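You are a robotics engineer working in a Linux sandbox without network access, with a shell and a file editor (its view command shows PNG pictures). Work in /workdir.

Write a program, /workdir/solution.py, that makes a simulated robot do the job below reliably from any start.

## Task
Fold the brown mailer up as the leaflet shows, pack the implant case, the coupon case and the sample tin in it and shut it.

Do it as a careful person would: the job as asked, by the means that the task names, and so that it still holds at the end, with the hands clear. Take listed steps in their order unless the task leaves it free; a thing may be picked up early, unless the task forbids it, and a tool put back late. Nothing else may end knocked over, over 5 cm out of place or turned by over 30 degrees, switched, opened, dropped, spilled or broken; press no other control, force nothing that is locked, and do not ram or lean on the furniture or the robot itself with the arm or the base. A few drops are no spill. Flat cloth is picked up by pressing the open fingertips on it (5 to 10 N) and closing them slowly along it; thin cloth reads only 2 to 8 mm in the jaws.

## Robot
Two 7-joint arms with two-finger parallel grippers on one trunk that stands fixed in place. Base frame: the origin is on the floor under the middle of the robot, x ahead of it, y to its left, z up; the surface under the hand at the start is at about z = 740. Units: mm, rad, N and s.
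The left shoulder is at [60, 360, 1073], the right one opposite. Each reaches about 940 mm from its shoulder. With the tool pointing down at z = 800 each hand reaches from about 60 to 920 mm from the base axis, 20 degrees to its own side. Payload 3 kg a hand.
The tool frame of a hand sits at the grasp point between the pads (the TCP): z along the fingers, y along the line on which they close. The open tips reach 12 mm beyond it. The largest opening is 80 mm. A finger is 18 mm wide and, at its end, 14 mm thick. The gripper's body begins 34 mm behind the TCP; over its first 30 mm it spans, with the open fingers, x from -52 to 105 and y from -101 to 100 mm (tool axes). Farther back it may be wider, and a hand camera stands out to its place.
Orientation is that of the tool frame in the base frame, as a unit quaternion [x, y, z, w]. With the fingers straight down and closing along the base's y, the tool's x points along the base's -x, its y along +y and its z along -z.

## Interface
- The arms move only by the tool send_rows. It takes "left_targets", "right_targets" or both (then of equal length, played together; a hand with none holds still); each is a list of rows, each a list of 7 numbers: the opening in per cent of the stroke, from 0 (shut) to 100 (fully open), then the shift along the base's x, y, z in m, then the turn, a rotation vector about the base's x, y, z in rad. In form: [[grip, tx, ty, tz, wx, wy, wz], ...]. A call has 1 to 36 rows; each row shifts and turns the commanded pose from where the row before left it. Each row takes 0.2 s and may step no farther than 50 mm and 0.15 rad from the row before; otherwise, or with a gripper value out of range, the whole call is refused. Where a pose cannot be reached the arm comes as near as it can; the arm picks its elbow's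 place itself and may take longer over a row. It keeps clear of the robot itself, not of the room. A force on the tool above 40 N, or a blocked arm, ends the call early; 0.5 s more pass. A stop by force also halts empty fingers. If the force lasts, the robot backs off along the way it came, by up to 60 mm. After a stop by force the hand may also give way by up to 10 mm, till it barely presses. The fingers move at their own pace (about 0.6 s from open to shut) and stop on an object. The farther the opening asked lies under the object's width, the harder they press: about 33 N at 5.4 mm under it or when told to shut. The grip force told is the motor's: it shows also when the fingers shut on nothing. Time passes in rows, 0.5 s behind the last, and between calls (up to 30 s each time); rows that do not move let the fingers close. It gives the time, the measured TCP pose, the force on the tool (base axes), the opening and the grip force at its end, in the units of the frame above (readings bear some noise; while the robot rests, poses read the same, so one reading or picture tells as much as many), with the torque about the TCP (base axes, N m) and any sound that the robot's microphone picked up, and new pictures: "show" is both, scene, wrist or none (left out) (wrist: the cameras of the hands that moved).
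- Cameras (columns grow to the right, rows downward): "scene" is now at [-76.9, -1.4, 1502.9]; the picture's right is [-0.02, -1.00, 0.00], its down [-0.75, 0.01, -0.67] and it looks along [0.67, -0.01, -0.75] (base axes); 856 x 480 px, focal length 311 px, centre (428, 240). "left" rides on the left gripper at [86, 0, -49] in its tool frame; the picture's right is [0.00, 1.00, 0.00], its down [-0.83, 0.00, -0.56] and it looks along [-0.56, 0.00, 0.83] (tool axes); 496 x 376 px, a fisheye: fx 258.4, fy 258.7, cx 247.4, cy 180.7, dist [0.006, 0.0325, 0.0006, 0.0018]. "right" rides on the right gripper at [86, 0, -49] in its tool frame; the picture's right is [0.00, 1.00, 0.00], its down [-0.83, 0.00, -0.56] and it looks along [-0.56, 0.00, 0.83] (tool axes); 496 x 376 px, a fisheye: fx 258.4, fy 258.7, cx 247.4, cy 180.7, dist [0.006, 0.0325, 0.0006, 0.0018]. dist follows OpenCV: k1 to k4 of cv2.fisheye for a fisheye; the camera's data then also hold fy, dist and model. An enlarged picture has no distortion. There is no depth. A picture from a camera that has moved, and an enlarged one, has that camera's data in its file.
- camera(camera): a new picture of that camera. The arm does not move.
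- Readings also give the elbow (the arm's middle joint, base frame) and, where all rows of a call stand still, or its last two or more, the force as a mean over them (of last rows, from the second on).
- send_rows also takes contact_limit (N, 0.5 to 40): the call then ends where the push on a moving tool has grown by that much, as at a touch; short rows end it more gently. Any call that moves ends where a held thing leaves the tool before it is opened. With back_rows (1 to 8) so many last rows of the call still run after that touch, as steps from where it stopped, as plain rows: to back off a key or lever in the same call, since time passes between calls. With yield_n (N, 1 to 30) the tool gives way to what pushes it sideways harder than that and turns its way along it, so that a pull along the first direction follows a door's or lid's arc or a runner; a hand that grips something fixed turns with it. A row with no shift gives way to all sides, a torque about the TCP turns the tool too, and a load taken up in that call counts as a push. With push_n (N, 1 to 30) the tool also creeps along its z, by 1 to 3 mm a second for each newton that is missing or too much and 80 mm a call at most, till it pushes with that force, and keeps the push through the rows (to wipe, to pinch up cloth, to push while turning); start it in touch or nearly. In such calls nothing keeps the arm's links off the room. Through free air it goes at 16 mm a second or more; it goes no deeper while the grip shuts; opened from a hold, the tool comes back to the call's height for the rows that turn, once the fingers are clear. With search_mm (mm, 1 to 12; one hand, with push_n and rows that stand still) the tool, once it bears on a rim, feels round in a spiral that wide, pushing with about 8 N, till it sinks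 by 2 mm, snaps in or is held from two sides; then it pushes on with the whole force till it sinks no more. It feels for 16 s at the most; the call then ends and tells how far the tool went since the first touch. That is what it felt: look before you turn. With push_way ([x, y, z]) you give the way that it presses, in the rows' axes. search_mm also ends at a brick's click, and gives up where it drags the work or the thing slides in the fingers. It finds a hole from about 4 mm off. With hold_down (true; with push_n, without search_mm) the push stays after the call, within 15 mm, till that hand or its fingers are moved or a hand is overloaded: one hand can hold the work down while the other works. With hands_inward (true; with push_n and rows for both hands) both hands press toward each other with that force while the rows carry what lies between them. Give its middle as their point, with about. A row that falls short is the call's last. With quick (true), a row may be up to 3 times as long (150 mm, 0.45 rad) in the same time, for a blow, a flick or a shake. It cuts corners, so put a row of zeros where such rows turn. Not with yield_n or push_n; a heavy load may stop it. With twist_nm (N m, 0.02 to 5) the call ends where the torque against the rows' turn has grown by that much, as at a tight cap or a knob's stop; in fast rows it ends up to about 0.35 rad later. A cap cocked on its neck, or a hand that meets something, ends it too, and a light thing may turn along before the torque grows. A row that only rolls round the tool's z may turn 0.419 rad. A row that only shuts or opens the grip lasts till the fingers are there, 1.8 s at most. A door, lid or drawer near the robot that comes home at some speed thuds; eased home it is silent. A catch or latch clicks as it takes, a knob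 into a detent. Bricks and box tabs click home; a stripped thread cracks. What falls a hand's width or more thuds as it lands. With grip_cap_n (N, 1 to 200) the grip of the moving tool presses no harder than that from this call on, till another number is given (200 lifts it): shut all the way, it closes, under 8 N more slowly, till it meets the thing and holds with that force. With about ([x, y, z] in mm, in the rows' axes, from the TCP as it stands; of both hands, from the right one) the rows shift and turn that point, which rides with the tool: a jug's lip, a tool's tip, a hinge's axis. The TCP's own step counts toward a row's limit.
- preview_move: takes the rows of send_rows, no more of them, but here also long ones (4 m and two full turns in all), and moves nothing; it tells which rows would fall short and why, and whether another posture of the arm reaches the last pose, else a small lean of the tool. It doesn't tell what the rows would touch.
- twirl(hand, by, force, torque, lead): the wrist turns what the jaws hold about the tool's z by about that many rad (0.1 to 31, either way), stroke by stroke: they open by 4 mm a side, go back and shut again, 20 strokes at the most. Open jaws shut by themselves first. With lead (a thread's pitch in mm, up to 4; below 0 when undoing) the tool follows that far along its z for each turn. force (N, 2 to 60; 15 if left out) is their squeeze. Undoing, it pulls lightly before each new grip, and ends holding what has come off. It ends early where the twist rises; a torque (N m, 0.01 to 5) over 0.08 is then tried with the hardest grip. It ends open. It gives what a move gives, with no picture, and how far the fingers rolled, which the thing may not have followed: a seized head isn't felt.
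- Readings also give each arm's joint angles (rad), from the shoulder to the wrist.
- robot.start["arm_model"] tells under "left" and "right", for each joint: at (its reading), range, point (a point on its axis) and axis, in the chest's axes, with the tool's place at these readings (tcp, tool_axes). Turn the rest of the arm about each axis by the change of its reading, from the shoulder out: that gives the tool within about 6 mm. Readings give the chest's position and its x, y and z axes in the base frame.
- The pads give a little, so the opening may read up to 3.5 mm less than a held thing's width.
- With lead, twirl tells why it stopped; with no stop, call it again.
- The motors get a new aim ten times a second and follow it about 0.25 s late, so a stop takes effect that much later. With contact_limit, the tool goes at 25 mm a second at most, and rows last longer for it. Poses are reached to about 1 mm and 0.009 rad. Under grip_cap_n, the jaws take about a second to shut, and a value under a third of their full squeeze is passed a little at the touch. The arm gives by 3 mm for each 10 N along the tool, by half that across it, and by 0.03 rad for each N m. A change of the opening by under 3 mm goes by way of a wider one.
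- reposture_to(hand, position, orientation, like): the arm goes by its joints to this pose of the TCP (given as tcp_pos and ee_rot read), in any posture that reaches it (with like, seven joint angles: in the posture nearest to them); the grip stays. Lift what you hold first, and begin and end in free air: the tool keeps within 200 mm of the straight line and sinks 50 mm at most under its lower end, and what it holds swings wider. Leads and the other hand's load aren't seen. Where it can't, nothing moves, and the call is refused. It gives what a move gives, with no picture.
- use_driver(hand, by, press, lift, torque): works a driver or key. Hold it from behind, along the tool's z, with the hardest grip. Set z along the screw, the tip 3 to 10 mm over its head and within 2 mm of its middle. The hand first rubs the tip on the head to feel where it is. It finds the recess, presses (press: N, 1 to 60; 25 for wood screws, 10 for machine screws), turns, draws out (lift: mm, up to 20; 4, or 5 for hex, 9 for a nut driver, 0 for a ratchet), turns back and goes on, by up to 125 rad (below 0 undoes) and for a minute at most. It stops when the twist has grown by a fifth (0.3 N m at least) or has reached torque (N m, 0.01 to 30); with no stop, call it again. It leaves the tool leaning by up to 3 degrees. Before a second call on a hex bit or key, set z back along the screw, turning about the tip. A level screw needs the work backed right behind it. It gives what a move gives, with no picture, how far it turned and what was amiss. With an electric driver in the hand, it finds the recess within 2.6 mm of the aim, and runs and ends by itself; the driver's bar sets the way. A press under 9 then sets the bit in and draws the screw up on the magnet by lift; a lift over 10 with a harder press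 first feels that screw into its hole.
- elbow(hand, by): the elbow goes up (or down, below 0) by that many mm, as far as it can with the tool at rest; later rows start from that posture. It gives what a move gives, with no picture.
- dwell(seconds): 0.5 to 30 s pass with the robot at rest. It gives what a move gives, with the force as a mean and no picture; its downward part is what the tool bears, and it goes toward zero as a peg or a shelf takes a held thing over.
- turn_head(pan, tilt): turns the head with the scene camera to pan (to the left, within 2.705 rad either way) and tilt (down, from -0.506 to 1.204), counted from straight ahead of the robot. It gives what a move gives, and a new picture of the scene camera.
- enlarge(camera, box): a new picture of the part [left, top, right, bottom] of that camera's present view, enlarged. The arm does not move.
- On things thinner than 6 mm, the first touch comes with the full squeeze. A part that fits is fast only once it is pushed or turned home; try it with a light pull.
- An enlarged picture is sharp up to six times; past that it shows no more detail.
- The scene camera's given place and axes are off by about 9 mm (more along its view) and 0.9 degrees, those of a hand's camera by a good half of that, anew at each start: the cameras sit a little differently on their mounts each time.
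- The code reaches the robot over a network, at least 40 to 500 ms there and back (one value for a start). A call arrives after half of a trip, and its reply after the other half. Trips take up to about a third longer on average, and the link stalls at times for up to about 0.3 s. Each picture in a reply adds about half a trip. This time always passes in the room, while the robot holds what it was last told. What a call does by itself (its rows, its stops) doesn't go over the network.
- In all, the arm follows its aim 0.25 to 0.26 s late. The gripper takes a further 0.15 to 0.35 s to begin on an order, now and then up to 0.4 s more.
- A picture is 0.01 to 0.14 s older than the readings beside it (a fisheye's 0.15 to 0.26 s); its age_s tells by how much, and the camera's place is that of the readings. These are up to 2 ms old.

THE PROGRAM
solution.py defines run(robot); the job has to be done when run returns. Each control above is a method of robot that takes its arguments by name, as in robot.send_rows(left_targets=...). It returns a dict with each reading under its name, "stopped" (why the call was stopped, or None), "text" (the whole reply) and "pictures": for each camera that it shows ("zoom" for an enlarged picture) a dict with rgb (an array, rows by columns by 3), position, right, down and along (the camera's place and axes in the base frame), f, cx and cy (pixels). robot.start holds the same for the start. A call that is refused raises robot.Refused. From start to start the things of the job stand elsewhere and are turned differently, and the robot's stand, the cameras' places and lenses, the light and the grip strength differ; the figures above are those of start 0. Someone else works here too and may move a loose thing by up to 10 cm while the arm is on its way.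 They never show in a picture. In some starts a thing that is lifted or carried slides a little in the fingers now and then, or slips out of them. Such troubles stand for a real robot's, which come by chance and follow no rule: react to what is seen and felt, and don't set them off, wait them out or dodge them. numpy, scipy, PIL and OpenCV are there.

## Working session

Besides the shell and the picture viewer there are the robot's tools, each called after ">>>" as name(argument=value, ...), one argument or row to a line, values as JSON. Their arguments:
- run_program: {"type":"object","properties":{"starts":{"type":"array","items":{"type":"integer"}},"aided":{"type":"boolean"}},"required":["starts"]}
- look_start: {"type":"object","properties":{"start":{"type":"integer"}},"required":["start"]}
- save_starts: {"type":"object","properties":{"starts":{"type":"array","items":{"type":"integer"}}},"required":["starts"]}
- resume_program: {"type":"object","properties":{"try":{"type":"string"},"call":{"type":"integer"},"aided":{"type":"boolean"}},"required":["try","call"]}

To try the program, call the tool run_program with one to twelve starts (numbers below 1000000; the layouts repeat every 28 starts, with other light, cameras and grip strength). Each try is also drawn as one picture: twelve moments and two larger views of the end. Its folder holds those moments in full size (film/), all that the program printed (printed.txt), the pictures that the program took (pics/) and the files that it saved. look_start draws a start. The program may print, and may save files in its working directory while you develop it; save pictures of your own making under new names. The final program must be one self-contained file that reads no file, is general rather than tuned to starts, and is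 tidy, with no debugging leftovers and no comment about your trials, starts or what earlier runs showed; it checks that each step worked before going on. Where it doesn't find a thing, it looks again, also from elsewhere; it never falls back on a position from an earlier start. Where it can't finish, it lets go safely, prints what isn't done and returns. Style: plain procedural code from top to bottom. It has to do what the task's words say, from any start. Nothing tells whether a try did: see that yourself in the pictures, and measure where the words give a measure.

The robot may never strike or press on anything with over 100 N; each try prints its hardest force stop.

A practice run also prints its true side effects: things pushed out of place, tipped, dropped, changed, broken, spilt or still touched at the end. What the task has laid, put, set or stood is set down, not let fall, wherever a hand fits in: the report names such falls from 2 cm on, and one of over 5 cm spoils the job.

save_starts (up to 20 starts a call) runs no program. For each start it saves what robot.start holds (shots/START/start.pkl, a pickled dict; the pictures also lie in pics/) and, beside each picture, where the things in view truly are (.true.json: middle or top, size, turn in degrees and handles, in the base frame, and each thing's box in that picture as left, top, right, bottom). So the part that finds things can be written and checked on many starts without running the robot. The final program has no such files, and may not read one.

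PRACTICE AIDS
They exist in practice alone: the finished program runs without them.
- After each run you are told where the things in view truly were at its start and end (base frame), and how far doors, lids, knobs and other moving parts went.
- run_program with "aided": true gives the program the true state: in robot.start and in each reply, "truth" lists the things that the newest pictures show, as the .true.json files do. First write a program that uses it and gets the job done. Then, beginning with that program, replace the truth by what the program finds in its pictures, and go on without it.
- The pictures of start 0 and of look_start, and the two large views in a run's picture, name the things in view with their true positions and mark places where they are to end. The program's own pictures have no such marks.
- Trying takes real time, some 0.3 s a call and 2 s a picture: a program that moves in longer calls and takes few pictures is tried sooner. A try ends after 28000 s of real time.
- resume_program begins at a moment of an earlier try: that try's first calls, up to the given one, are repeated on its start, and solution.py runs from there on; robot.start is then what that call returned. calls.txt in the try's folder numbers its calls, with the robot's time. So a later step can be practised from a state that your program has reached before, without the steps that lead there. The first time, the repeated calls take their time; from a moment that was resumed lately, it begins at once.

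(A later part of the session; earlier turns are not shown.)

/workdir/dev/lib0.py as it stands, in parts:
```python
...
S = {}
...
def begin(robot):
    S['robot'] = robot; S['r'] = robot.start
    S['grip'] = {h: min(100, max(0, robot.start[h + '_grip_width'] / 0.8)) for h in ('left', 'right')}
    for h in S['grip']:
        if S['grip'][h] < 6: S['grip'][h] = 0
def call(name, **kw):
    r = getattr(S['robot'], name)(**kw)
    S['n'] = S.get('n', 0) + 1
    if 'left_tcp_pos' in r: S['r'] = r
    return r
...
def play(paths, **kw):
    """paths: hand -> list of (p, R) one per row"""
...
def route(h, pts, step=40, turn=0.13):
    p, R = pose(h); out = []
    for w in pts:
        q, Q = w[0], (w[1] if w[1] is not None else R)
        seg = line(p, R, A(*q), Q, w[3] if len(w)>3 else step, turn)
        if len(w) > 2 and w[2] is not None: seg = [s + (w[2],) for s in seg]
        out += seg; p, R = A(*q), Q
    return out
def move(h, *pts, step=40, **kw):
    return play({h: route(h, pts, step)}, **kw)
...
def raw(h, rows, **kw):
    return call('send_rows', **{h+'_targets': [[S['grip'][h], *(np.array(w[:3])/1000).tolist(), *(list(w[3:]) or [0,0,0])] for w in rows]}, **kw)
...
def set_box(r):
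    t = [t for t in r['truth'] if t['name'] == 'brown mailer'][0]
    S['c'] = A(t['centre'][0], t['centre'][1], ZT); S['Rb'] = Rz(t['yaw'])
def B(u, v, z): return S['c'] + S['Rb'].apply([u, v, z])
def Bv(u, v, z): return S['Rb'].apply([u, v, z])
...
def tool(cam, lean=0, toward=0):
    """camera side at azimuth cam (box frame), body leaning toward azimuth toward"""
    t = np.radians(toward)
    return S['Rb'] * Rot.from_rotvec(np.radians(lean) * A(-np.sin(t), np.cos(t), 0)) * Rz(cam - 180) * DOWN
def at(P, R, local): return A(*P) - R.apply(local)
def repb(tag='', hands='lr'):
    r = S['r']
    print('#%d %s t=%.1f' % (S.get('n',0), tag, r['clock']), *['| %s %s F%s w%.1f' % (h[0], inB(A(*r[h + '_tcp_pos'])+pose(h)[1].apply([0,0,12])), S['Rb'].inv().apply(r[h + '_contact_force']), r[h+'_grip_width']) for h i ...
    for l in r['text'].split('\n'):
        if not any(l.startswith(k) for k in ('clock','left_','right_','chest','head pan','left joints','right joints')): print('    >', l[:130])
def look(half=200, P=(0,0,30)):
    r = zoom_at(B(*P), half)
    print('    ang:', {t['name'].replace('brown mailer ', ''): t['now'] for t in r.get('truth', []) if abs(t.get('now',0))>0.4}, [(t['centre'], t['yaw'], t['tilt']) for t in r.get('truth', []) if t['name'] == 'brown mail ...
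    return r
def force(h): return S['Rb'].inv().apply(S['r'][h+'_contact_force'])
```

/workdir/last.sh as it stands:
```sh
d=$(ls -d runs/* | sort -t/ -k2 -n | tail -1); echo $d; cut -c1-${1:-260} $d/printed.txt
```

>>> run_program(
  starts=[8],
  aided=true,
)

```text
start 8: the program ran to its end; ended at 85 s after 40 calls; force stops 0; side effects: lab box is still touched; picture: runs/013_start8/film.png
truly, at the start (base frame, mm): brown mailer middle [459.0, -10.0, 741.0], turned -156.0 degrees; implant case middle [421.0, 263.0, 749.0], turned 39.0 degrees; brown mailer inside top [461.0, -14.0, 743.0], turned -156.0 degrees; coupon case middle [446.0, -279.0, 748.0], turned -149.0 degrees; sample tin middle [590.0, -348.0, 749.0], turned -152.0 degrees; brown mailer tuck flap middle [561.0, -240.0, 741.0], turned to -0.0 degrees (shut 90.0, open 0.0); brown mailer left inner wall middle [645.0, 72.0, 741.0], turned to -0.0 degrees (shut 90.0, open 0.0); brown mailer left wall top middle [611.0, 57.0, 741.0], turned to -0.0 degrees (shut 90.0, open 0.0); brown mailer left front ear middle [528.0, 113.0, 741.0], turned to -0.0 degrees (shut 90.0, open 0.0); brown mailer left outer wall middle [576.0, 42.0, 741.0], turned to -0.0 degrees (shut 90.0, open 0.0); brown mailer lid middle [529.0, -166.0, 741.0], turned to -0.0 degrees (shut 90.0, open 0.0); brown mailer right lid wing middle [430.0, -209.0, 741.0], turned to 0.0 degrees (shut 90.0, open 0.0); brown mailer left back ear middle [597.0, -42.0, 741.0], turned to 0.0 degrees (shut 90.0, open 0.0); brown mailer front wall middle [425.0, 68.0, 741.0], turned to 0.0 degrees (shut 90.0, open 0.0); brown mailer left lid wing middle [626.0, -122.0, 741.0], turned to 0.0 degrees (shut 90.0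, open 0.0); leaflet middle [906.0, -31.0, 873.0], turned -103.0 degrees
truly, at the end (base frame, mm): brown mailer middle [461.0, -9.0, 741.0], turned -156.0 degrees; implant case middle [421.0, 263.0, 749.0], turned 39.0 degrees; brown mailer inside top [463.0, -13.0, 743.0], turned -156.0 degrees; coupon case middle [446.0, -279.0, 748.0], turned -149.0 degrees; sample tin middle [590.0, -348.0, 749.0], turned -152.0 degrees; brown mailer back wall middle [496.0, -88.0, 741.0], turned to 0.0 degrees (shut 90.0, open 0.0); brown mailer front wall middle [426.0, 69.0, 742.0], turned to 0.2 degrees (shut 90.0, open 0.0); brown mailer left front ear middle [530.0, 114.0, 742.0], turned to -0.0 degrees (shut 90.0, open 0.0); brown mailer right back ear middle [393.0, -132.0, 742.0], turned to 0.1 degrees (shut 90.0, open 0.0); brown mailer right outer wall middle [344.0, -61.0, 742.0], turned to 0.0 degrees (shut 90.0, open 0.0); brown mailer left back ear middle [598.0, -41.0, 742.0], turned to 0.0 degrees (shut 90.0, open 0.0); brown mailer lid middle [530.0, -165.0, 742.0], turned to -0.0 degrees (shut 90.0, open 0.0); brown mailer left outer wall middle [578.0, 43.0, 742.0], turned to 0.0 degrees (shut 90.0, open 0.0); brown mailer right front ear middle [324.0, 22.0, 742.0], turned to -0.0 degrees (shut 90.0, open 0.0); brown mailer right wall top middle [310.0, -77.0, 742.0], turned to -0.0 degrees (shut 90.0, open 0.0); brown mailer right lid wing middle [432.0, -208.0, 742.0], turned to 0.0 degrees (shut 90.0, open 0.0)
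truly, parts that move: brown mailer tuck flap turns from 90 (shut) to 0 (open) degrees: -0 at the start, -0 to -0 on the way, -0 at the end; brown mailer left inner wall turns from 90 (shut) to 0 (open) degrees: -0 at the start, -0 to -0 on the way, -0 at the end; brown mailer left wall top turns from 90 (shut) to 0 (open) degrees: -0 at the start, -0 to -0 on the way, -0 at the end; brown mailer left front ear turns from 90 (shut) to 0 (open) degrees: -0 at the start, -0 to -0 on the way, -0 at the end; brown mailer left outer wall turns from 90 (shut) to 0 (open) degrees: -0 at the start, -0 to -0 on the way, 0 at the end; brown mailer lid turns from 90 (shut) to 0 (open) degrees: -0 at the start, -0 to -0 on the way, -0 at the end; brown mailer right lid wing turns from 90 (shut) to 0 (open) degrees: 0 at the start, 0 to 0 on the way, 0 at the end; brown mailer left back ear turns from 90 (shut) to 0 (open) degrees: 0 at the start, 0 to 0 on the way, 0 at the end
#3 press t=8.6 | l [ -33.6 -134.5    9.3] F[-0.5  0.7  0.1] w0.0 | r [11.2 31.7  5.8] F[ 8.5 -1.4 27.3] w0.0
#4 touch t=11.4 | l [ -33.2 -134.6    0.6] F[ 0.   0.1 -0.1] w0.0
    > stopped in row 11 (left hand): the force on the tool changed by as much as was asked; the commanded pose now lies on the row's lin
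#5 down t=12.2 | l [ -33.6 -134.4    0.5] F[-0.2 -0.5  1.4] w0.0
#6 load t=13.9 | l [ -33.8 -129.1    0.3] F[ 0.6 -2.7  3.3] w0.0
#7 load t=15.7 | l [ -33.9 -129.     0.3] F[-0.6 -3.9  3.3] w0.0
#8 load t=17.4 | l [ -34.  -129.     0.3] F[-0.3 -5.6  4.4] w0.0
#9 lift t=20.0 | l [ -33.8 -103.3   44.3] F[-0.2 -0.5 -1.1] w0.0
    ang: {} [([460.0, -10.0, 741.0], -156.0, 0)]
#11 in t=22.2 | l [-35.2 -79.8  43.2] F[0.8 0.5 0.6] w0.0
    ang: {} [([460.0, -10.0, 741.0], -156.0, 0)]
#13 mean t=24.5 | l [-35.1 -79.9  42.9] F[ 0.2  0.8 -0.5] w0.0
#15 in t=28.2 | l [-35.  -60.9  39.4] F[ 0.2  0.2 -0.2] w0.0
    ang: {} [([460.0, -10.0, 741.0], -156.0, 0)]
#17 out t=30.1 | l [ -34.7 -105.2   39.7] F[0.2 0.1 0.3] w0.0
    ang: {} [([460.0, -10.0, 741.0], -156.0, 0)]
#20 in t=35.5 | l [-35.  -45.1  40.4] F[-0.9  0.4  0.5] w0.0
    ang: {} [([460.0, -10.0, 741.0], -156.0, 0)]
#22 out t=37.8 | l [ -35.3 -106.1   39.1] F[-0.4 -0.   0.4] w0.0
    ang: {} [([461.0, -10.0, 741.0], -156.0, 0)]
#25 in t=43.6 | l [-35.1 -34.8  39.3] F[0.3 0.3 1.7] w0.0
    ang: {} [([461.0, -10.0, 741.0], -156.0, 0)]
#27 out t=46.1 | l [ -34.5 -105.3   38.4] F[ 0.3 -0.3 -0.2] w0.0
    ang: {} [([461.0, -10.0, 741.0], -156.0, 0)]
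#30 in t=52.3 | l [-35.5 -25.2  34.2] F[ 0.2  0.5 -0.4] w0.0
    ang: {} [([461.0, -10.0, 741.0], -156.0, 0)]
#32 out t=55.2 | l [ -35.  -104.1   39.8] F[ 0.1  0.6 -0.2] w0.0
    ang: {} [([461.0, -10.0, 741.0], -156.0, 0)]
#35 in t=61.6 | l [-35.2 -15.7  32.3] F[ 0.7 -0.4  0.2] w0.0
    ang: {} [([461.0, -10.0, 741.0], -156.0, 0)]
#37 out t=64.6 | l [ -35.  -104.6   39.1] F[-0.4 -0.2 -0.2] w0.0
    ang: {} [([461.0, -10.0, 741.0], -156.0, 0)]
    ang: {} [([461.0, -9.0, 741.0], -156.0, 0)]
```

```bash
cd /workdir; cat >> dev/lib0.py <<'E'
def resume(robot):
    begin(robot)
    r=call('camera',camera='scene'); S['scene']=r['pictures']['scene']; set_box(r)
def mean(h,n=8):
    raw(h,[[0,0,0]]*n); return force(h)
E
cat > dev/e9.py <<'E'
def run(robot):
    resume(robot)
    repb()
    for i in range(7):
        raw('left',[Bv(0,0.05*i,2)]); repb('lift','l'); print(mean('left',5)); look(100,(0,-100,0))
E
cat dev/lib0.py dev/e9.py > solution.py
```

```text
(no output)
```

>>> resume_program(
  try="013_start8",
  call=8,
  aided=true,
)

```text
start 8: the program ran to its end; ended at 34 s after 22 calls; force stops 0; side effects: lab box is still touched; picture: runs/014_start8/film.png
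truly, at the start (base frame, mm): brown mailer middle [459.0, -10.0, 741.0], turned -156.0 degrees; implant case middle [421.0, 263.0, 749.0], turned 39.0 degrees; brown mailer inside top [461.0, -14.0, 743.0], turned -156.0 degrees; coupon case middle [446.0, -279.0, 748.0], turned -149.0 degrees; sample tin middle [590.0, -348.0, 749.0], turned -152.0 degrees; brown mailer tuck flap middle [561.0, -240.0, 741.0], turned to -0.0 degrees (shut 90.0, open 0.0); brown mailer left inner wall middle [645.0, 72.0, 741.0], turned to -0.0 degrees (shut 90.0, open 0.0); brown mailer left wall top middle [611.0, 57.0, 741.0], turned to -0.0 degrees (shut 90.0, open 0.0); brown mailer left front ear middle [528.0, 113.0, 741.0], turned to -0.0 degrees (shut 90.0, open 0.0); brown mailer left outer wall middle [576.0, 42.0, 741.0], turned to -0.0 degrees (shut 90.0, open 0.0); brown mailer lid middle [529.0, -166.0, 741.0], turned to -0.0 degrees (shut 90.0, open 0.0); brown mailer right lid wing middle [430.0, -209.0, 741.0], turned to 0.0 degrees (shut 90.0, open 0.0); brown mailer left back ear middle [597.0, -42.0, 741.0], turned to 0.0 degrees (shut 90.0, open 0.0); brown mailer front wall middle [425.0, 68.0, 741.0], turned to 0.0 degrees (shut 90.0, open 0.0); brown mailer left lid wing middle [626.0, -122.0, 741.0], turned to 0.0 degrees (shut 90.0, open 0.0); leaflet middle [906.0, -31.0, 873.0], turned -103.0 degrees
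truly, at the end (base frame, mm): brown mailer middle [460.0, -10.0, 741.0], turned -156.0 degrees; implant case middle [421.0, 263.0, 749.0], turned 39.0 degrees; brown mailer inside top [462.0, -14.0, 743.0], turned -156.0 degrees; coupon case middle [446.0, -279.0, 748.0], turned -149.0 degrees; sample tin middle [590.0, -348.0, 749.0], turned -152.0 degrees; brown mailer back wall middle [495.0, -89.0, 741.0], turned to 0.0 degrees (shut 90.0, open 0.0); brown mailer front wall middle [426.0, 68.0, 742.0], turned to 1.2 degrees (shut 90.0, open 0.0); brown mailer left front ear middle [529.0, 113.0, 742.0], turned to -0.0 degrees (shut 90.0, open 0.0); brown mailer right back ear middle [392.0, -133.0, 742.0], turned to 0.0 degrees (shut 90.0, open 0.0); brown mailer right outer wall middle [343.0, -62.0, 742.0], turned to 0.0 degrees (shut 90.0, open 0.0); brown mailer left back ear middle [598.0, -41.0, 742.0], turned to 0.0 degrees (shut 90.0, open 0.0); brown mailer lid middle [530.0, -166.0, 742.0], turned to -0.0 degrees (shut 90.0, open 0.0); brown mailer left outer wall middle [577.0, 42.0, 742.0], turned to 0.0 degrees (shut 90.0, open 0.0); brown mailer right front ear middle [323.0, 22.0, 742.0], turned to 0.0 degrees (shut 90.0, open 0.0); brown mailer right wall top middle [309.0, -77.0, 742.0], turned to -0.0 degrees (shut 90.0, open 0.0); brown mailer right lid wing middle [431.0, -209.0, 742.0], turned to 0.0 degrees (shut 90.0, open 0.0)
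truly, parts that move: brown mailer tuck flap turns from 90 (shut) to 0 (open) degrees: -0 at the start, -0 to -0 on the way, -0 at the end; brown mailer left inner wall turns from 90 (shut) to 0 (open) degrees: -0 at the start, -0 to -0 on the way, -0 at the end; brown mailer left wall top turns from 90 (shut) to 0 (open) degrees: -0 at the start, -0 to -0 on the way, -0 at the end; brown mailer left front ear turns from 90 (shut) to 0 (open) degrees: -0 at the start, -0 to -0 on the way, -0 at the end; brown mailer left outer wall turns from 90 (shut) to 0 (open) degrees: -0 at the start, -0 to -0 on the way, 0 at the end; brown mailer lid turns from 90 (shut) to 0 (open) degrees: -0 at the start, -0 to -0 on the way, -0 at the end; brown mailer right lid wing turns from 90 (shut) to 0 (open) degrees: 0 at the start, 0 to 0 on the way, 0 at the end; brown mailer left back ear turns from 90 (shut) to 0 (open) degrees: 0 at the start, 0 to 0 on the way, 0 at the end
#1  t=17.4 | l [ -33.  -129.2    0.3] F[-0.7 -6.9  4.3] w0.0 | r [11.5 31.5  5.9] F[ 6.4  0.6 23.5] w0.3
#2 lift t=18.3 | l [ -32.9 -129.1    0.6] F[-1.1 -4.2  1.1] w0.0
[-1.2 -4.6 -1.2]
    ang: {} [([460.0, -10.0, 741.0], -156.0, 0)]
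#5 lift t=20.7 | l [ -33.  -129.1    2.9] F[-0.2 -3.1  0.3] w0.0
[-0.2 -3.1 -0.8]
    ang: {'front wall': 2.1} [([460.0, -10.0, 741.0], -156.0, 0)]
#8 lift t=23.1 | l [ -33.1 -128.1    6. ] F[0.1 0.9 0.9] w0.0
[-1.1  0.6 -0.3]
    ang: {'front wall': 1.2} [([460.0, -10.0, 741.0], -156.0, 0)]
#11 lift t=25.5 | l [ -33.7 -127.7    8. ] F[0.5 1.  0.2] w0.0
[-0.7 -0.4  0.1]
    ang: {'front wall': 1.2} [([460.0, -10.0, 741.0], -156.0, 0)]
#14 lift t=27.9 | l [ -33.6 -127.6   10. ] F[-0.2 -0.4 -0.3] w0.0
[ 0.   0.5 -0.7]
    ang: {'front wall': 1.2} [([460.0, -10.0, 741.0], -156.0, 0)]
#17 lift t=30.4 | l [ -32.7 -127.    12.1] F[-0.5  0.7 -0.2] w0.0
[-0.1 -0.4 -0.6]
    ang: {'front wall': 1.2} [([460.0, -10.0, 741.0], -156.0, 0)]
#20 lift t=32.8 | l [ -32.7 -126.7   13.9] F[ 0.   0.5 -0.9] w0.0
[-0.6 -0.3 -0.1]
    ang: {'front wall': 1.2} [([460.0, -10.0, 741.0], -156.0, 0)]
```

```bash
cd /workdir; cat > dev/e10.py <<'E'
def run(robot):
    resume(robot)
    def test(name):
        for i in range(5):
            raw('left',[[0,0,0]]*6,push_n=9,push_way=Bv(0,1,0).tolist())
            if force('left')[1]<-7.5: break
        repb(name+' load','lr')
        for i in range(3):
            raw('left',[Bv(-1.5,0,0)]*2); repb('slide','l')
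        for i in range(3):
            raw('left',[Bv(1.5,0,0)]*2); repb('slide','l')
        for i in range(5):
            raw('left',[[0,0,0]]*6,push_n=9,push_way=Bv(0,1,0).tolist())
            if force('left')[1]<-7.5: break
        raw('left',[Bv(0,0,2),Bv(0,0.2,4),Bv(0,0.5,4),Bv(0,0.8,4)],push_n=9,push_way=Bv(0,1,0).tolist()); repb('lift','l'); print(mean('left',5)); look(100,(0,-100,0))
        raw('left',[Bv(0,-5,0)]*2)
    raw('left',[Bv(0,0,1)])
    test('side')
    R=tool(0)
    move('left',(at(B(-35,-140,30),R,(0,0,12)),R)); move('left',(at(B(-35,-140,6),R,(0,0,12)),R),step=10)
    raw('left',[[0,0,-1]]*20,contact_limit=2); repb('touch','l')
    test('back')
    R=tool(0,4,-90)
    move('left',(at(B(-35,-140,30),R,(0,0,12)),R,100));move('left',(at(B(-35,-86,20),R,(0,0,12)),R,100)); move('left',(at(B(-35,-86,10),R,(0,0,12)),R),step=10); repb()
    raw('left',[[0,0,-1]]*20,contact_limit=2); repb('touch','l')
    test('pad')
E
cat dev/lib0.py dev/e10.py > solution.py
```

```text
(no output)
```

>>> resume_program(
  try="013_start8",
  call=8,
  aided=true,
)

```text
start 8: the program ran to its end; ended at 86 s after 55 calls; force stops 1, the hardest at 40 N; side effects: none; picture: runs/015_start8/film.png
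truly, at the start (base frame, mm): brown mailer middle [459.0, -10.0, 741.0], turned -156.0 degrees; implant case middle [421.0, 263.0, 749.0], turned 39.0 degrees; brown mailer inside top [461.0, -14.0, 743.0], turned -156.0 degrees; coupon case middle [446.0, -279.0, 748.0], turned -149.0 degrees; sample tin middle [590.0, -348.0, 749.0], turned -152.0 degrees; brown mailer tuck flap middle [561.0, -240.0, 741.0], turned to -0.0 degrees (shut 90.0, open 0.0); brown mailer left inner wall middle [645.0, 72.0, 741.0], turned to -0.0 degrees (shut 90.0, open 0.0); brown mailer left wall top middle [611.0, 57.0, 741.0], turned to -0.0 degrees (shut 90.0, open 0.0); brown mailer left front ear middle [528.0, 113.0, 741.0], turned to -0.0 degrees (shut 90.0, open 0.0); brown mailer left outer wall middle [576.0, 42.0, 741.0], turned to -0.0 degrees (shut 90.0, open 0.0); brown mailer lid middle [529.0, -166.0, 741.0], turned to -0.0 degrees (shut 90.0, open 0.0); brown mailer right lid wing middle [430.0, -209.0, 741.0], turned to 0.0 degrees (shut 90.0, open 0.0); brown mailer left back ear middle [597.0, -42.0, 741.0], turned to 0.0 degrees (shut 90.0, open 0.0); brown mailer front wall middle [425.0, 68.0, 741.0], turned to 0.0 degrees (shut 90.0, open 0.0); brown mailer left lid wing middle [626.0, -122.0, 741.0], turned to 0.0 degrees (shut 90.0, open 0.0); leaflet middle [906.0, -31.0, 873.0], turned -103.0 degrees
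truly, at the end (base frame, mm): brown mailer middle [487.0, -74.0, 742.0], turned -161.0 degrees; implant case middle [421.0, 263.0, 749.0], turned 39.0 degrees; brown mailer inside top [488.0, -78.0, 743.0], turned -161.0 degrees; coupon case middle [444.0, -325.0, 748.0], turned 179.0 degrees; sample tin middle [593.0, -363.0, 749.0], turned -152.0 degrees; brown mailer front wall middle [459.0, 7.0, 742.0], turned to 0.0 degrees (shut 90.0, open 0.0); brown mailer left front ear middle [566.0, 42.0, 742.0], turned to 0.0 degrees (shut 90.0, open 0.0); brown mailer right front ear middle [353.0, -30.0, 742.0], turned to 0.0 degrees (shut 90.0, open 0.0); brown mailer back wall middle [515.0, -156.0, 742.0], turned to -0.0 degrees (shut 90.0, open 0.0); brown mailer right outer wall middle [366.0, -115.0, 742.0], turned to 0.0 degrees (shut 90.0, open 0.0); brown mailer left outer wall middle [608.0, -33.0, 742.0], turned to 0.0 degrees (shut 90.0, open 0.0); brown mailer right back ear middle [407.0, -190.0, 742.0], turned to 0.0 degrees (shut 90.0, open 0.0); brown mailer right wall top middle [330.0, -128.0, 742.0], turned to -0.0 degrees (shut 90.0, open 0.0); brown mailer left wall top middle [644.0, -20.0, 742.0], turned to -0.0 degrees (shut 90.0, open 0.0); brown mailer right inner wall middle [295.0, -140.0, 742.0], turned to -0.0 degrees (shut 90.0, open 0.0); brown mailer lid middle [542.0, -235.0, 741.0], turned to -0.0 degrees (shut 90.0, open 0.0)
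truly, parts that move: brown mailer tuck flap turns from 90 (shut) to 0 (open) degrees: -0 at the start, -0 to -0 on the way, -0 at the end; brown mailer left inner wall turns from 90 (shut) to 0 (open) degrees: -0 at the start, -0 to -0 on the way, -0 at the end; brown mailer left wall top turns from 90 (shut) to 0 (open) degrees: -0 at the start, -0 to -0 on the way, -0 at the end; brown mailer left front ear turns from 90 (shut) to 0 (open) degrees: -0 at the start, -0 to -0 on the way, 0 at the end; brown mailer left outer wall turns from 90 (shut) to 0 (open) degrees: -0 at the start, -0 to -0 on the way, 0 at the end; brown mailer lid turns from 90 (shut) to 0 (open) degrees: -0 at the start, -0 to -0 on the way, -0 at the end; brown mailer right lid wing turns from 90 (shut) to 0 (open) degrees: 0 at the start, 0 to 0 on the way, 0 at the end; brown mailer left back ear turns from 90 (shut) to 0 (open) degrees: 0 at the start, 0 to 0 on the way, 0 at the end
r: 1, the hardest at 40 N
    > stopped in row 8 (left hand): the force on the tool changed by as much as was asked; the commanded pose now lies on the row's line
#26 back load t=53.1 | l [-35.  -69.5   0.7] F[-0.3 -0.4  0.3] w0.0 | r [ 9.4 33.3  6.4] F[ 0.1  0.3 -1.1] w0.0
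    > stops so far: 2, the hardest at 40 N
#27 slide t=54.0 | l [-38.9 -69.4   0.7] F[ 0.   0.1 -0.3] w0.0
    > stops so far: 2, the hardest at 40 N
#28 slide t=55.0 | l [-40.7 -69.5   0.6] F[-0.7 -0.   0.2] w0.0
    > stops so far: 2, the hardest at 40 N
#29 slide t=55.9 | l [-44.4 -68.7   0.6] F[ 0.2 -0.1 -0.2] w0.0
    > stops so far: 2, the hardest at 40 N
#30 slide t=56.9 | l [-40.9 -68.9   0.3] F[-0.4  0.1 -0.3] w0.0
    > stops so far: 2, the hardest at 40 N
#31 slide t=57.8 | l [-38.3 -69.3   0.3] F[ 0.4 -0.3  0.2] w0.0
    > stops so far: 2, the hardest at 40 N
#32 slide t=58.8 | l [-35.2 -69.3   0.3] F[-0.1  0.8  0.2] w0.0
    > stops so far: 2, the hardest at 40 N
#34 lift t=61.9 | l [-35.6 -61.5  10.6] F[-1.1 -8.3 -4.6] w0.0
    > stops so far: 2, the hardest at 40 N
[-1.4 -7.9 -4.2]
    ang: {} [([487.0, -74.0, 742.0], -161.0, 0)]
#40  t=67.2 | l [-35.2 -85.8  10.5] F[-0.2 -0.7  0.1] w79.7 | r [ 9.3 33.4  6.6] F[-0.5  0.2  0.1] w0.0
    > stops so far: 2, the hardest at 40 N
#41 touch t=69.5 | l [-35.1 -84.7   4.2] F[ 0.5 -0.1  0.8] w79.7
    > stops so far: 2, the hardest at 40 N
    > stopped in row 9 (left hand): the force on the tool changed by as much as was asked; the commanded pose now lies on the row's line
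#44 pad load t=74.8 | l [-35.3 -56.3   4.6] F[-0.2 -9.   3. ] w79.8 | r [ 8.6 36.5  6.8] F[ 0.7  7.3 -0.3] w0.0
    > stops so far: 2, the hardest at 40 N
#45 slide t=75.8 | l [-36.3 -55.7   4.5] F[ 4.2 -7.5  2.4] w79.5
    > stops so far: 2, the hardest at 40 N
#46 slide t=76.7 | l [-39.3 -55.3   4.5] F[ 3.9 -7.9  3.1] w79.6
    > stops so far: 2, the hardest at 40 N
#47 slide t=77.7 | l [-41.3 -54.5   4.6] F[ 6.9 -7.8  5.5] w79.5
    > stops so far: 2, the hardest at 40 N
#48 slide t=78.6 | l [-41.1 -54.8   4.7] F[ 0.2 -5.7  3.7] w79.5
    > stops so far: 2, the hardest at 40 N
#49 slide t=79.6 | l [-38.9 -55.3   4.9] F[-2.6 -7.3  2.2] w79.8
    > stops so far: 2, the hardest at 40 N
#50 slide t=80.5 | l [-37.3 -55.4   5. ] F[-4.  -7.6  2.5] w79.8
    > stops so far: 2, the hardest at 40 N
#52 lift t=83.7 | l [-35.1 -52.8  17.3] F[-0.6 -6.1 -0.5] w79.7
    > stops so far: 2, the hardest at 40 N
[-0.9 -5.4 -0.4]
    ang: {} [([487.0, -74.0, 741.0], -161.0, 0)]
```

```bash
cd /workdir; ./last.sh | head -22
```

```text
runs/015_start8
#3 side load t=20.0 | l [ -33.2 -128.9    0.4] F[ 0.  -8.1  1.9] w0.0 | r [11.4 31.7  5.9] F[ 6.4 -0.7 24.3] w0.3
#4 slide t=21.0 | l [ -35.  -127.9    0.5] F[ 0.8 -5.6  0.1] w0.0
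#5 slide t=22.0 | l [ -38.  -126.7    0.6] F[ 1.4 -4.9 -0.3] w0.0
#6 slide t=23.0 | l [ -40.  -126.1    0.4] F[-0.   0.2  0.4] w0.0
    > stops so far: 1, the hardest at 40 N
    > stopped in row 2 (right hand): the force on the tool passed its limit at 40 N (the readings are from after the stop); the commande
#7 slide t=24.0 | l [ -37.  -126.5    0.3] F[-0.4 -1.4  1.7] w0.0
    > stops so far: 1, the hardest at 40 N
#8 slide t=24.9 | l [ -34.  -126.8    0.2] F[-0.3  0.6  0.1] w0.0
    > stops so far: 1, the hardest at 40 N
#9 slide t=25.9 | l [ -30.5 -126.6    0.4] F[ 0.6  0.6 -0.4] w0.0
    > stops so far: 1, the hardest at 40 N
#15 lift t=36.0 | l [-30.9 -74.   13.4] F[-0.3 -3.6 -1. ] w0.0
    > stops so far: 1, the hardest at 40 N
[-1.  -4.7 -2. ]
    ang: {'front wall': 7.6, 'back wall': 1.2} [([481.0, -59.0, 743.0], -160.0, 1)]
#21 touch t=45.2 | l [ -34.9 -139.8    0.4] F[-0.1  0.2 -0.2] w0.0
    > stops so far: 1, the hardest at 40 N
    > stopped in row 8 (left hand): the force on the tool changed by as much as was asked; the commanded pose now lies on the row's line
#26 back load t=53.1 | l [-35.  -69.5   0.7] F[-0.3 -0.4  0.3] w0.0 | r [ 9.4 33.3  6.4] F[ 0.1  0.3 -1.1] w0.0
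    > stops so far: 2, the hardest at 40 N
```

```bash
cd /workdir; cat > dev/e11.py <<'E'
def run(robot):
    begin(robot); set_box(robot.start)
    RH=tool(180,20,180); RW=tool(-90,4,0)
    # outer pad: find which side
    def W(r,z,w=80,lean=4):
        R=tool(-90,lean,0); s=np.sign(R.apply([0,1,0])@Bv(1,0,0))
        return (at(B(90+r,-80,z),R,(0,s*w/2,12)),R,w/0.8)
    play({'left':route('left',[(B(-65,-80,150),RH,0),(B(-65,-80,22),RH,0,20)]),'right':route('right',[W(55,150),W(55,10)+(20,)])})
    raw('left',[[0,0,-1]]*20,contact_limit=2)
    raw('left',[[0,0,0]]*6,push_n=15,hold_down=True,push_way=[0,0,-1]); repb('press')
    raw('right',[[0,0,-1]]*20,contact_limit=2); repb('touch','r')
    raw('right',[[0,0,-0.4]]); repb('down','r')
    for i in range(4):
        raw('right',[[0,0,0]]*6,push_n=4,push_way=Bv(-1,0,0).tolist()); repb('load','r')
        if force('right')[0]>3: break
    th=np.radians(np.r_[0,3,8,14,20,26,32,38,44])
    raw('right',[Bv(47*(np.cos(b)-np.cos(a)),0,47*(np.sin(b)-np.sin(a))) for a,b in zip(th,th[1:])],push_n=3,push_way=Bv(-1,0,0).tolist()); repb('lift','r')
    look(100,(100,-80,20))
    move('right',W(22,38),W(8,32),step=4); repb('in','r'); look(100,(100,-80,20))
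    for r in (0,-10,-18,-25):
        z=30 if r>-20 else 25
        move('right',W(r,z),step=5); print(mean('right')); repb('in','r'); look(100,(100,-80,20))
        move('right',W(32,28),step=8); repb('out','r'); look(100,(100,-80,20))
    call('dwell',seconds=20); look(100,(100,-80,20))
E
cat dev/lib0.py dev/e11.py > solution.py
```

```text
(no output)
```

>>> run_program(
  starts=[1],
  aided=true,
)

```text
start 1: the program ran to its end; ended at 68 s after 35 calls; force stops 0; side effects: lab box front is still touched; picture: runs/016_start1/film.png
truly, at the start (base frame, mm): brown mailer middle [415.0, 44.0, 741.0], turned -87.0 degrees; implant case middle [334.0, 316.0, 749.0], turned 72.0 degrees; brown mailer inside top [419.0, 45.0, 743.0], turned -87.0 degrees; coupon case middle [433.0, -270.0, 748.0], turned 51.0 degrees; sample tin middle [537.0, -147.0, 749.0], turned -161.0 degrees; brown mailer right inner wall middle [425.0, -158.0, 741.0], turned to -0.0 degrees (shut 90.0, open 0.0); brown mailer right wall top middle [424.0, -121.0, 741.0], turned to -0.0 degrees (shut 90.0, open 0.0); brown mailer right back ear middle [505.0, -64.0, 741.0], turned to 0.0 degrees (shut 90.0, open 0.0); brown mailer right outer wall middle [422.0, -83.0, 741.0], turned to -0.0 degrees (shut 90.0, open 0.0); brown mailer right lid wing middle [590.0, -54.0, 741.0], turned to 0.0 degrees (shut 90.0, open 0.0); brown mailer left lid wing middle [579.0, 160.0, 741.0], turned to 0.0 degrees (shut 90.0, open 0.0); brown mailer left back ear middle [494.0, 161.0, 741.0], turned to 0.0 degrees (shut 90.0, open 0.0); brown mailer right front ear middle [336.0, -72.0, 741.0], turned to -0.0 degrees (shut 90.0, open 0.0); brown mailer tuck flap middle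 [666.0, 57.0, 741.0], turned to -0.0 degrees (shut 90.0, open 0.0); brown mailer lid middle [585.0, 53.0, 741.0], turned to -0.0 degrees (shut 90.0, open 0.0); brown mailer left inner wall middle [405.0, 247.0, 741.0], turned to -0.0 degrees (shut 90.0, open 0.0)
truly, at the end (base frame, mm): brown mailer middle [416.0, 45.0, 742.0], turned -87.0 degrees; implant case middle [334.0, 316.0, 749.0], turned 72.0 degrees; brown mailer inside top [420.0, 46.0, 743.0], turned -87.0 degrees; coupon case middle [433.0, -270.0, 748.0], turned 51.0 degrees; sample tin middle [537.0, -147.0, 749.0], turned -161.0 degrees; brown mailer left front ear middle [326.0, 154.0, 742.0], turned to 0.0 degrees (shut 90.0, open 0.0); brown mailer right front ear middle [337.0, -71.0, 742.0], turned to 0.8 degrees (shut 90.0, open 0.0); brown mailer front wall middle [330.0, 41.0, 741.0], turned to 0.0 degrees (shut 90.0, open 0.0); brown mailer right outer wall middle [422.0, -82.0, 742.0], turned to 0.0 degrees (shut 90.0, open 0.0); brown mailer left outer wall middle [409.0, 173.0, 742.0], turned to 0.0 degrees (shut 90.0, open 0.0); brown mailer right wall top middle [424.0, -120.0, 742.0], turned to -0.0 degrees (shut 90.0, open 0.0); brown mailer left wall top middle [407.0, 211.0, 742.0], turned to -0.0 degrees (shut 90.0, open 0.0); brown mailer right inner wall middle [426.0, -157.0, 742.0], turned to -0.0 degrees (shut 90.0, open 0.0); brown mailer left inner wall middle [405.0, 248.0, 742.0], turned to -0.0 degrees (shut 90.0, open 0.0); brown mailer right back ear middle [506.0, -63.0, 742.0], turned to 0.0 degrees (shut 90.0, open 0.0); brown mailer left back ear middle [494.0, 162.0, 742.0], turned to 0.0 degrees (shut 90.0, open 0.0)
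truly, parts that move: brown mailer right inner wall turns from 90 (shut) to 0 (open) degrees: -0 at the start, -0 to -0 on the way, -0 at the end; brown mailer right wall top turns from 90 (shut) to 0 (open) degrees: -0 at the start, -0 to -0 on the way, -0 at the end; brown mailer right back ear turns from 90 (shut) to 0 (open) degrees: 0 at the start, 0 to 0 on the way, 0 at the end; brown mailer right outer wall turns from 90 (shut) to 0 (open) degrees: -0 at the start, -0 to -0 on the way, 0 at the end; brown mailer right lid wing turns from 90 (shut) to 0 (open) degrees: 0 at the start, 0 to 0 on the way, 0 at the end; brown mailer left lid wing turns from 90 (shut) to 0 (open) degrees: 0 at the start, 0 to 0 on the way, 0 at the end; brown mailer left back ear turns from 90 (shut) to 0 (open) degrees: 0 at the start, 0 to 0 on the way, 0 at the end; brown mailer right front ear turns from 90 (shut) to 0 (open) degrees: -0 at the start, -0 to 0.9 on the way, 0.8 at the end
#3 press t=8.2 | l [-60.6 -80.9   5.8] F[-0.9 -2.3 16.4] w0.2 | r [104.8 -78.4  13.7] F[0.8 0.2 0.1] w80.1
#4 touch t=11.1 | r [104.4 -79.4   4. ] F[0.7 1.1 0.3] w80.1
    > stopped in row 11 (right hand): the force on the tool changed by as much as was asked; the commanded pose now lies on the row's li
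#5 down t=11.9 | r [104.8 -78.3   4. ] F[0.4 0.5 1. ] w80.1
#6 load t=13.8 | r [ 96.8 -78.5   4.3] F[-0.4  0.3 -0.7] w80.1
#7 load t=15.8 | r [ 96.6 -78.7   4.1] F[2.9 0.3 0.7] w80.1
#8 load t=17.7 | r [ 96.5 -78.7   4.1] F[2.6 1.1 0.4] w80.1
#9 load t=19.5 | r [ 96.5 -78.7   4.1] F[ 3.3 -0.2  1.1] w80.1
#10 lift t=21.8 | r [ 78.9 -78.3  37.1] F[-0.1 -0.5  0.4] w80.1
    ang: {'right front ear': 0.9} [([415.0, 44.0, 742.0], -87.0, 0)]
#12 in t=23.9 | r [ 59.3 -80.2  34.5] F[ 0.2 -0.8 -0.1] w80.1
    ang: {'right front ear': 0.9} [([415.0, 44.0, 742.0], -87.0, 0)]
[ 7.  -0.1  1.9]
#15 in t=27.4 | r [ 55.5 -79.9  33.4] F[ 7.  -0.1  1.9] w80.1
    ang: {'right front ear': 0.9} [([415.0, 45.0, 742.0], -87.0, 0)]
#17 out t=29.2 | r [ 77.6 -80.8  29.7] F[-0.5  0.9 -1.1] w80.1
    ang: {'right front ear': 0.9} [([415.0, 45.0, 742.0], -87.0, 0)]
[ 7.3 -0.9  0.3]
#20 in t=33.6 | r [ 58.3 -80.9  30.7] F[ 7.3 -0.9  0.3] w80.1
    ang: {'right front ear': 0.9} [([416.0, 45.0, 742.0], -87.0, 0)]
#22 out t=35.1 | r [ 79.2 -79.4  31.5] F[0.4 0.3 0.4] w80.1
    ang: {'right front ear': 0.9} [([416.0, 45.0, 742.0], -87.0, 0)]
[ 6.7 -0.8  1.9]
#25 in t=39.4 | r [ 56.6 -80.   31.7] F[ 6.7 -0.8  1.9] w80.1
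    ang: {'right front ear': 0.9} [([416.0, 45.0, 742.0], -87.0, 0)]
#27 out t=41.1 | r [ 79.2 -79.9  32.9] F[-0.9  0.1  0.1] w80.1
    ang: {'right front ear': 0.9} [([416.0, 45.0, 742.0], -87.0, 0)]
[ 9.5 -0.3  2.8]
#30 in t=45.5 | r [ 57.5 -79.8  28.9] F[ 9.5 -0.3  2.8] w80.1
    ang: {'right front ear': 0.8} [([416.0, 46.0, 742.0], -87.0, 0)]
#32 out t=47.2 | r [ 79.3 -79.1  31.7] F[-0.7  1.3 -0.3] w80.1
    ang: {'right front ear': 0.8} [([416.0, 46.0, 742.0], -87.0, 0)]
    ang: {'right front ear': 0.8} [([416.0, 45.0, 742.0], -87.0, 0)]
```

```bash
cd /workdir; cat > dev/e12.py <<'E'
def run(robot):
    resume(robot)
    def W(u,z,lean=0):
        R=tool(0,lean,0); return (at(B(u,25,z),R,(-9,0,12)),R)
    L=lambda: look(130,(130,0,50))
    move('right',W(222,42),W(205,55),W(185,60),step=5); repb('in'); L()
    move('right',W(160,55,15),step=5); repb('in'); L()
    move('right',W(130,50,20),step=5); repb('in'); L()
    for u in (105,85,70,55):
        move('right',W(u,45,20),step=5); print(mean('right')); repb('in','r'); L()
        move('right',W(160,30,20),step=8); repb('out','r'); L()
    call('dwell',seconds=20); L()
E
cat dev/lib0.py dev/e12.py > solution.py
```

```text
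(no output)
```

>>> resume_program(
  try="011_start1",
  call=22,
  aided=true,
)

```text
start 1: the program ran to its end; ended at 100 s after 29 calls; force stops 0; side effects: lab box is still touched; picture: runs/017_start1/film.png
truly, at the start (base frame, mm): brown mailer middle [415.0, 44.0, 741.0], turned -87.0 degrees; implant case middle [334.0, 316.0, 749.0], turned 72.0 degrees; brown mailer inside top [419.0, 45.0, 743.0], turned -87.0 degrees; coupon case middle [433.0, -270.0, 748.0], turned 51.0 degrees; sample tin middle [537.0, -147.0, 749.0], turned -161.0 degrees; brown mailer right inner wall middle [425.0, -158.0, 741.0], turned to -0.0 degrees (shut 90.0, open 0.0); brown mailer right wall top middle [424.0, -121.0, 741.0], turned to -0.0 degrees (shut 90.0, open 0.0); brown mailer right back ear middle [505.0, -64.0, 741.0], turned to 0.0 degrees (shut 90.0, open 0.0); brown mailer right outer wall middle [422.0, -83.0, 741.0], turned to -0.0 degrees (shut 90.0, open 0.0); brown mailer right lid wing middle [590.0, -54.0, 741.0], turned to 0.0 degrees (shut 90.0, open 0.0); brown mailer left lid wing middle [579.0, 160.0, 741.0], turned to 0.0 degrees (shut 90.0, open 0.0); brown mailer left back ear middle [494.0, 161.0, 741.0], turned to 0.0 degrees (shut 90.0, open 0.0); brown mailer right front ear middle [336.0, -72.0, 741.0], turned to -0.0 degrees (shut 90.0, open 0.0); brown mailer tuck flap middle [666.0, 57.0, 741.0], turned to -0.0 degrees (shut 90.0, open 0.0); brown mailer lid middle [585.0, 53.0, 741.0], turned to -0.0 degrees (shut 90.0, open 0.0); brown mailer left inner wall middle [405.0, 247.0, 741.0], turned to -0.0 degrees (shut 90.0, open 0.0)
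truly, at the end (base frame, mm): brown mailer middle [417.0, 44.0, 741.0], turned -87.0 degrees; implant case middle [334.0, 316.0, 749.0], turned 72.0 degrees; brown mailer inside top [421.0, 44.0, 743.0], turned -87.0 degrees; coupon case middle [433.0, -270.0, 748.0], turned 51.0 degrees; sample tin middle [537.0, -147.0, 749.0], turned -161.0 degrees; brown mailer right inner wall middle [427.0, -140.0, 772.0], turned to 59.4 degrees (shut 90.0, open 0.0); brown mailer right wall top middle [426.0, -122.0, 742.0], turned to 4.8 degrees (shut 90.0, open 0.0); brown mailer right outer wall middle [424.0, -84.0, 741.0], turned to 0.0 degrees (shut 90.0, open 0.0); brown mailer front wall middle [331.0, 39.0, 741.0], turned to 0.0 degrees (shut 90.0, open 0.0); brown mailer back wall middle [503.0, 48.0, 741.0], turned to 0.0 degrees (shut 90.0, open 0.0); brown mailer right back ear middle [507.0, -64.0, 742.0], turned to 0.0 degrees (shut 90.0, open 0.0); brown mailer right front ear middle [339.0, -73.0, 742.0], turned to 0.0 degrees (shut 90.0, open 0.0); brown mailer left outer wall middle [410.0, 172.0, 742.0], turned to 0.0 degrees (shut 90.0, open 0.0); brown mailer left front ear middle [327.0, 152.0, 742.0], turned to 0.0 degrees (shut 90.0, open 0.0); brown mailer left back ear middle [495.0, 161.0, 742.0], turned to 0.0 degrees (shut 90.0, open 0.0); brown mailer right lid wing middle [592.0, -54.0, 742.0], turned to -0.0 degrees (shut 90.0, open 0.0)
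truly, parts that move: brown mailer right inner wall turns from 90 (shut) to 0 (open) degrees: -0 at the start, -0 to 129.7 on the way, 59.4 at the end; brown mailer right wall top turns from 90 (shut) to 0 (open) degrees: -0 at the start, -0 to 19.9 on the way, 4.8 at the end; brown mailer right back ear turns from 90 (shut) to 0 (open) degrees: 0 at the start, 0 to 0 on the way, 0 at the end; brown mailer right outer wall turns from 90 (shut) to 0 (open) degrees: -0 at the start, -0 to 9.1 on the way, 0 at the end; brown mailer right lid wing turns from 90 (shut) to 0 (open) degrees: 0 at the start, 0 to 0 on the way, -0 at the end; brown mailer left lid wing turns from 90 (shut) to 0 (open) degrees: 0 at the start, 0 to 0 on the way, 0 at the end; brown mailer left back ear turns from 90 (shut) to 0 (open) degrees: 0 at the start, 0 to 0 on the way, 0 at the end; brown mailer right front ear turns from 90 (shut) to 0 (open) degrees: -0 at the start, -0 to -0 on the way, 0 at the end
#2 in t=35.8 | l [ 3.5 -0.9  5.3] F[-2.2 -4.1 22.9] w0.2 | r [193.1  24.4  60.4] F[1.1 0.1 1.2] w0.0
    ang: {'right inner wall': 58.1, 'right wall top': 19.7} [([416.0, 44.0, 741.0], -87.0, 0)]
#4 in t=37.7 | l [ 3.5 -0.9  5.3] F[-3.8 -4.  25.3] w0.2 | r [168.9  25.9  52.4] F[1.4 0.7 1.6] w0.0
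    ang: {'right inner wall': 75.5, 'right wall top': 19.6, 'right outer wall': 7.3} [([416.0, 44.0, 741.0], -87.0, 0)]
#6 in t=40.0 | l [ 3.7 -0.8  5.3] F[-4.2 -4.6 24.2] w0.2 | r [137.4  24.   47.5] F[ 0.8 -0.9  0.5] w0.0
    ang: {'right inner wall': 112.2, 'right wall top': 18.0, 'right outer wall': 8.5} [([416.0, 44.0, 741.0], -87.0, 0)]
[1.5 0.3 0.2]
#9 in t=44.1 | r [114.3  25.1  42.2] F[1.5 0.3 0.2] w0.0
    ang: {'right inner wall': 129.7, 'right outer wall': 3.1, 'right wall top': 16.5} [([416.0, 44.0, 741.0], -87.0, 0)]
#11 out t=46.7 | r [167.9  25.5  26.8] F[ 0.7  0.6 -0.7] w0.0
    ang: {'right inner wall': 101.7, 'right wall top': 10.6, 'right outer wall': 0.7} [([416.0, 44.0, 741.0], -87.0, 0)]
[-0.2  0.4  0.3]
#14 in t=53.1 | r [94.5 23.7 41. ] F[-0.2  0.4  0.3] w0.0
    ang: {'right outer wall': 0.6, 'right inner wall': 75.6, 'right wall top': 6.9} [([417.0, 44.0, 741.0], -87.0, 0)]
#16 out t=56.0 | r [168.8  25.2  27.6] F[-0.1  0.2  0.7] w0.0
    ang: {'right inner wall': 59.4, 'right wall top': 4.9} [([417.0, 44.0, 741.0], -87.0, 0)]
[-0.6  0.2  0.3]
#19 in t=63.4 | r [77.8 24.5 42.5] F[-0.6  0.2  0.3] w0.0
    ang: {'right wall top': 4.9, 'right inner wall': 59.4} [([417.0, 44.0, 741.0], -87.0, 0)]
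#21 out t=66.7 | r [167.4  21.8  26.2] F[ 0.7 -0.6  0.1] w0.0
    ang: {'right inner wall': 58.7, 'right wall top': 4.7} [([417.0, 44.0, 741.0], -87.0, 0)]
[0.2 0.5 0. ]
#24 in t=74.7 | r [63.7 26.4 42.3] F[0.2 0.5 0. ] w0.0
    ang: {'right wall top': 4.7, 'right inner wall': 59.4} [([417.0, 44.0, 741.0], -87.0, 0)]
#26 out t=78.4 | r [168.   25.9  26.8] F[ 0.7 -0.5  0.7] w0.0
    ang: {'right inner wall': 59.4, 'right wall top': 4.7} [([417.0, 44.0, 741.0], -87.0, 0)]
    ang: {'right inner wall': 59.4, 'right wall top': 4.8} [([417.0, 44.0, 741.0], -87.0, 0)]
```

```bash
cd /workdir; python3 mont.py 17 3 0.62 all
```

```text
(1590, 1485) 13
```

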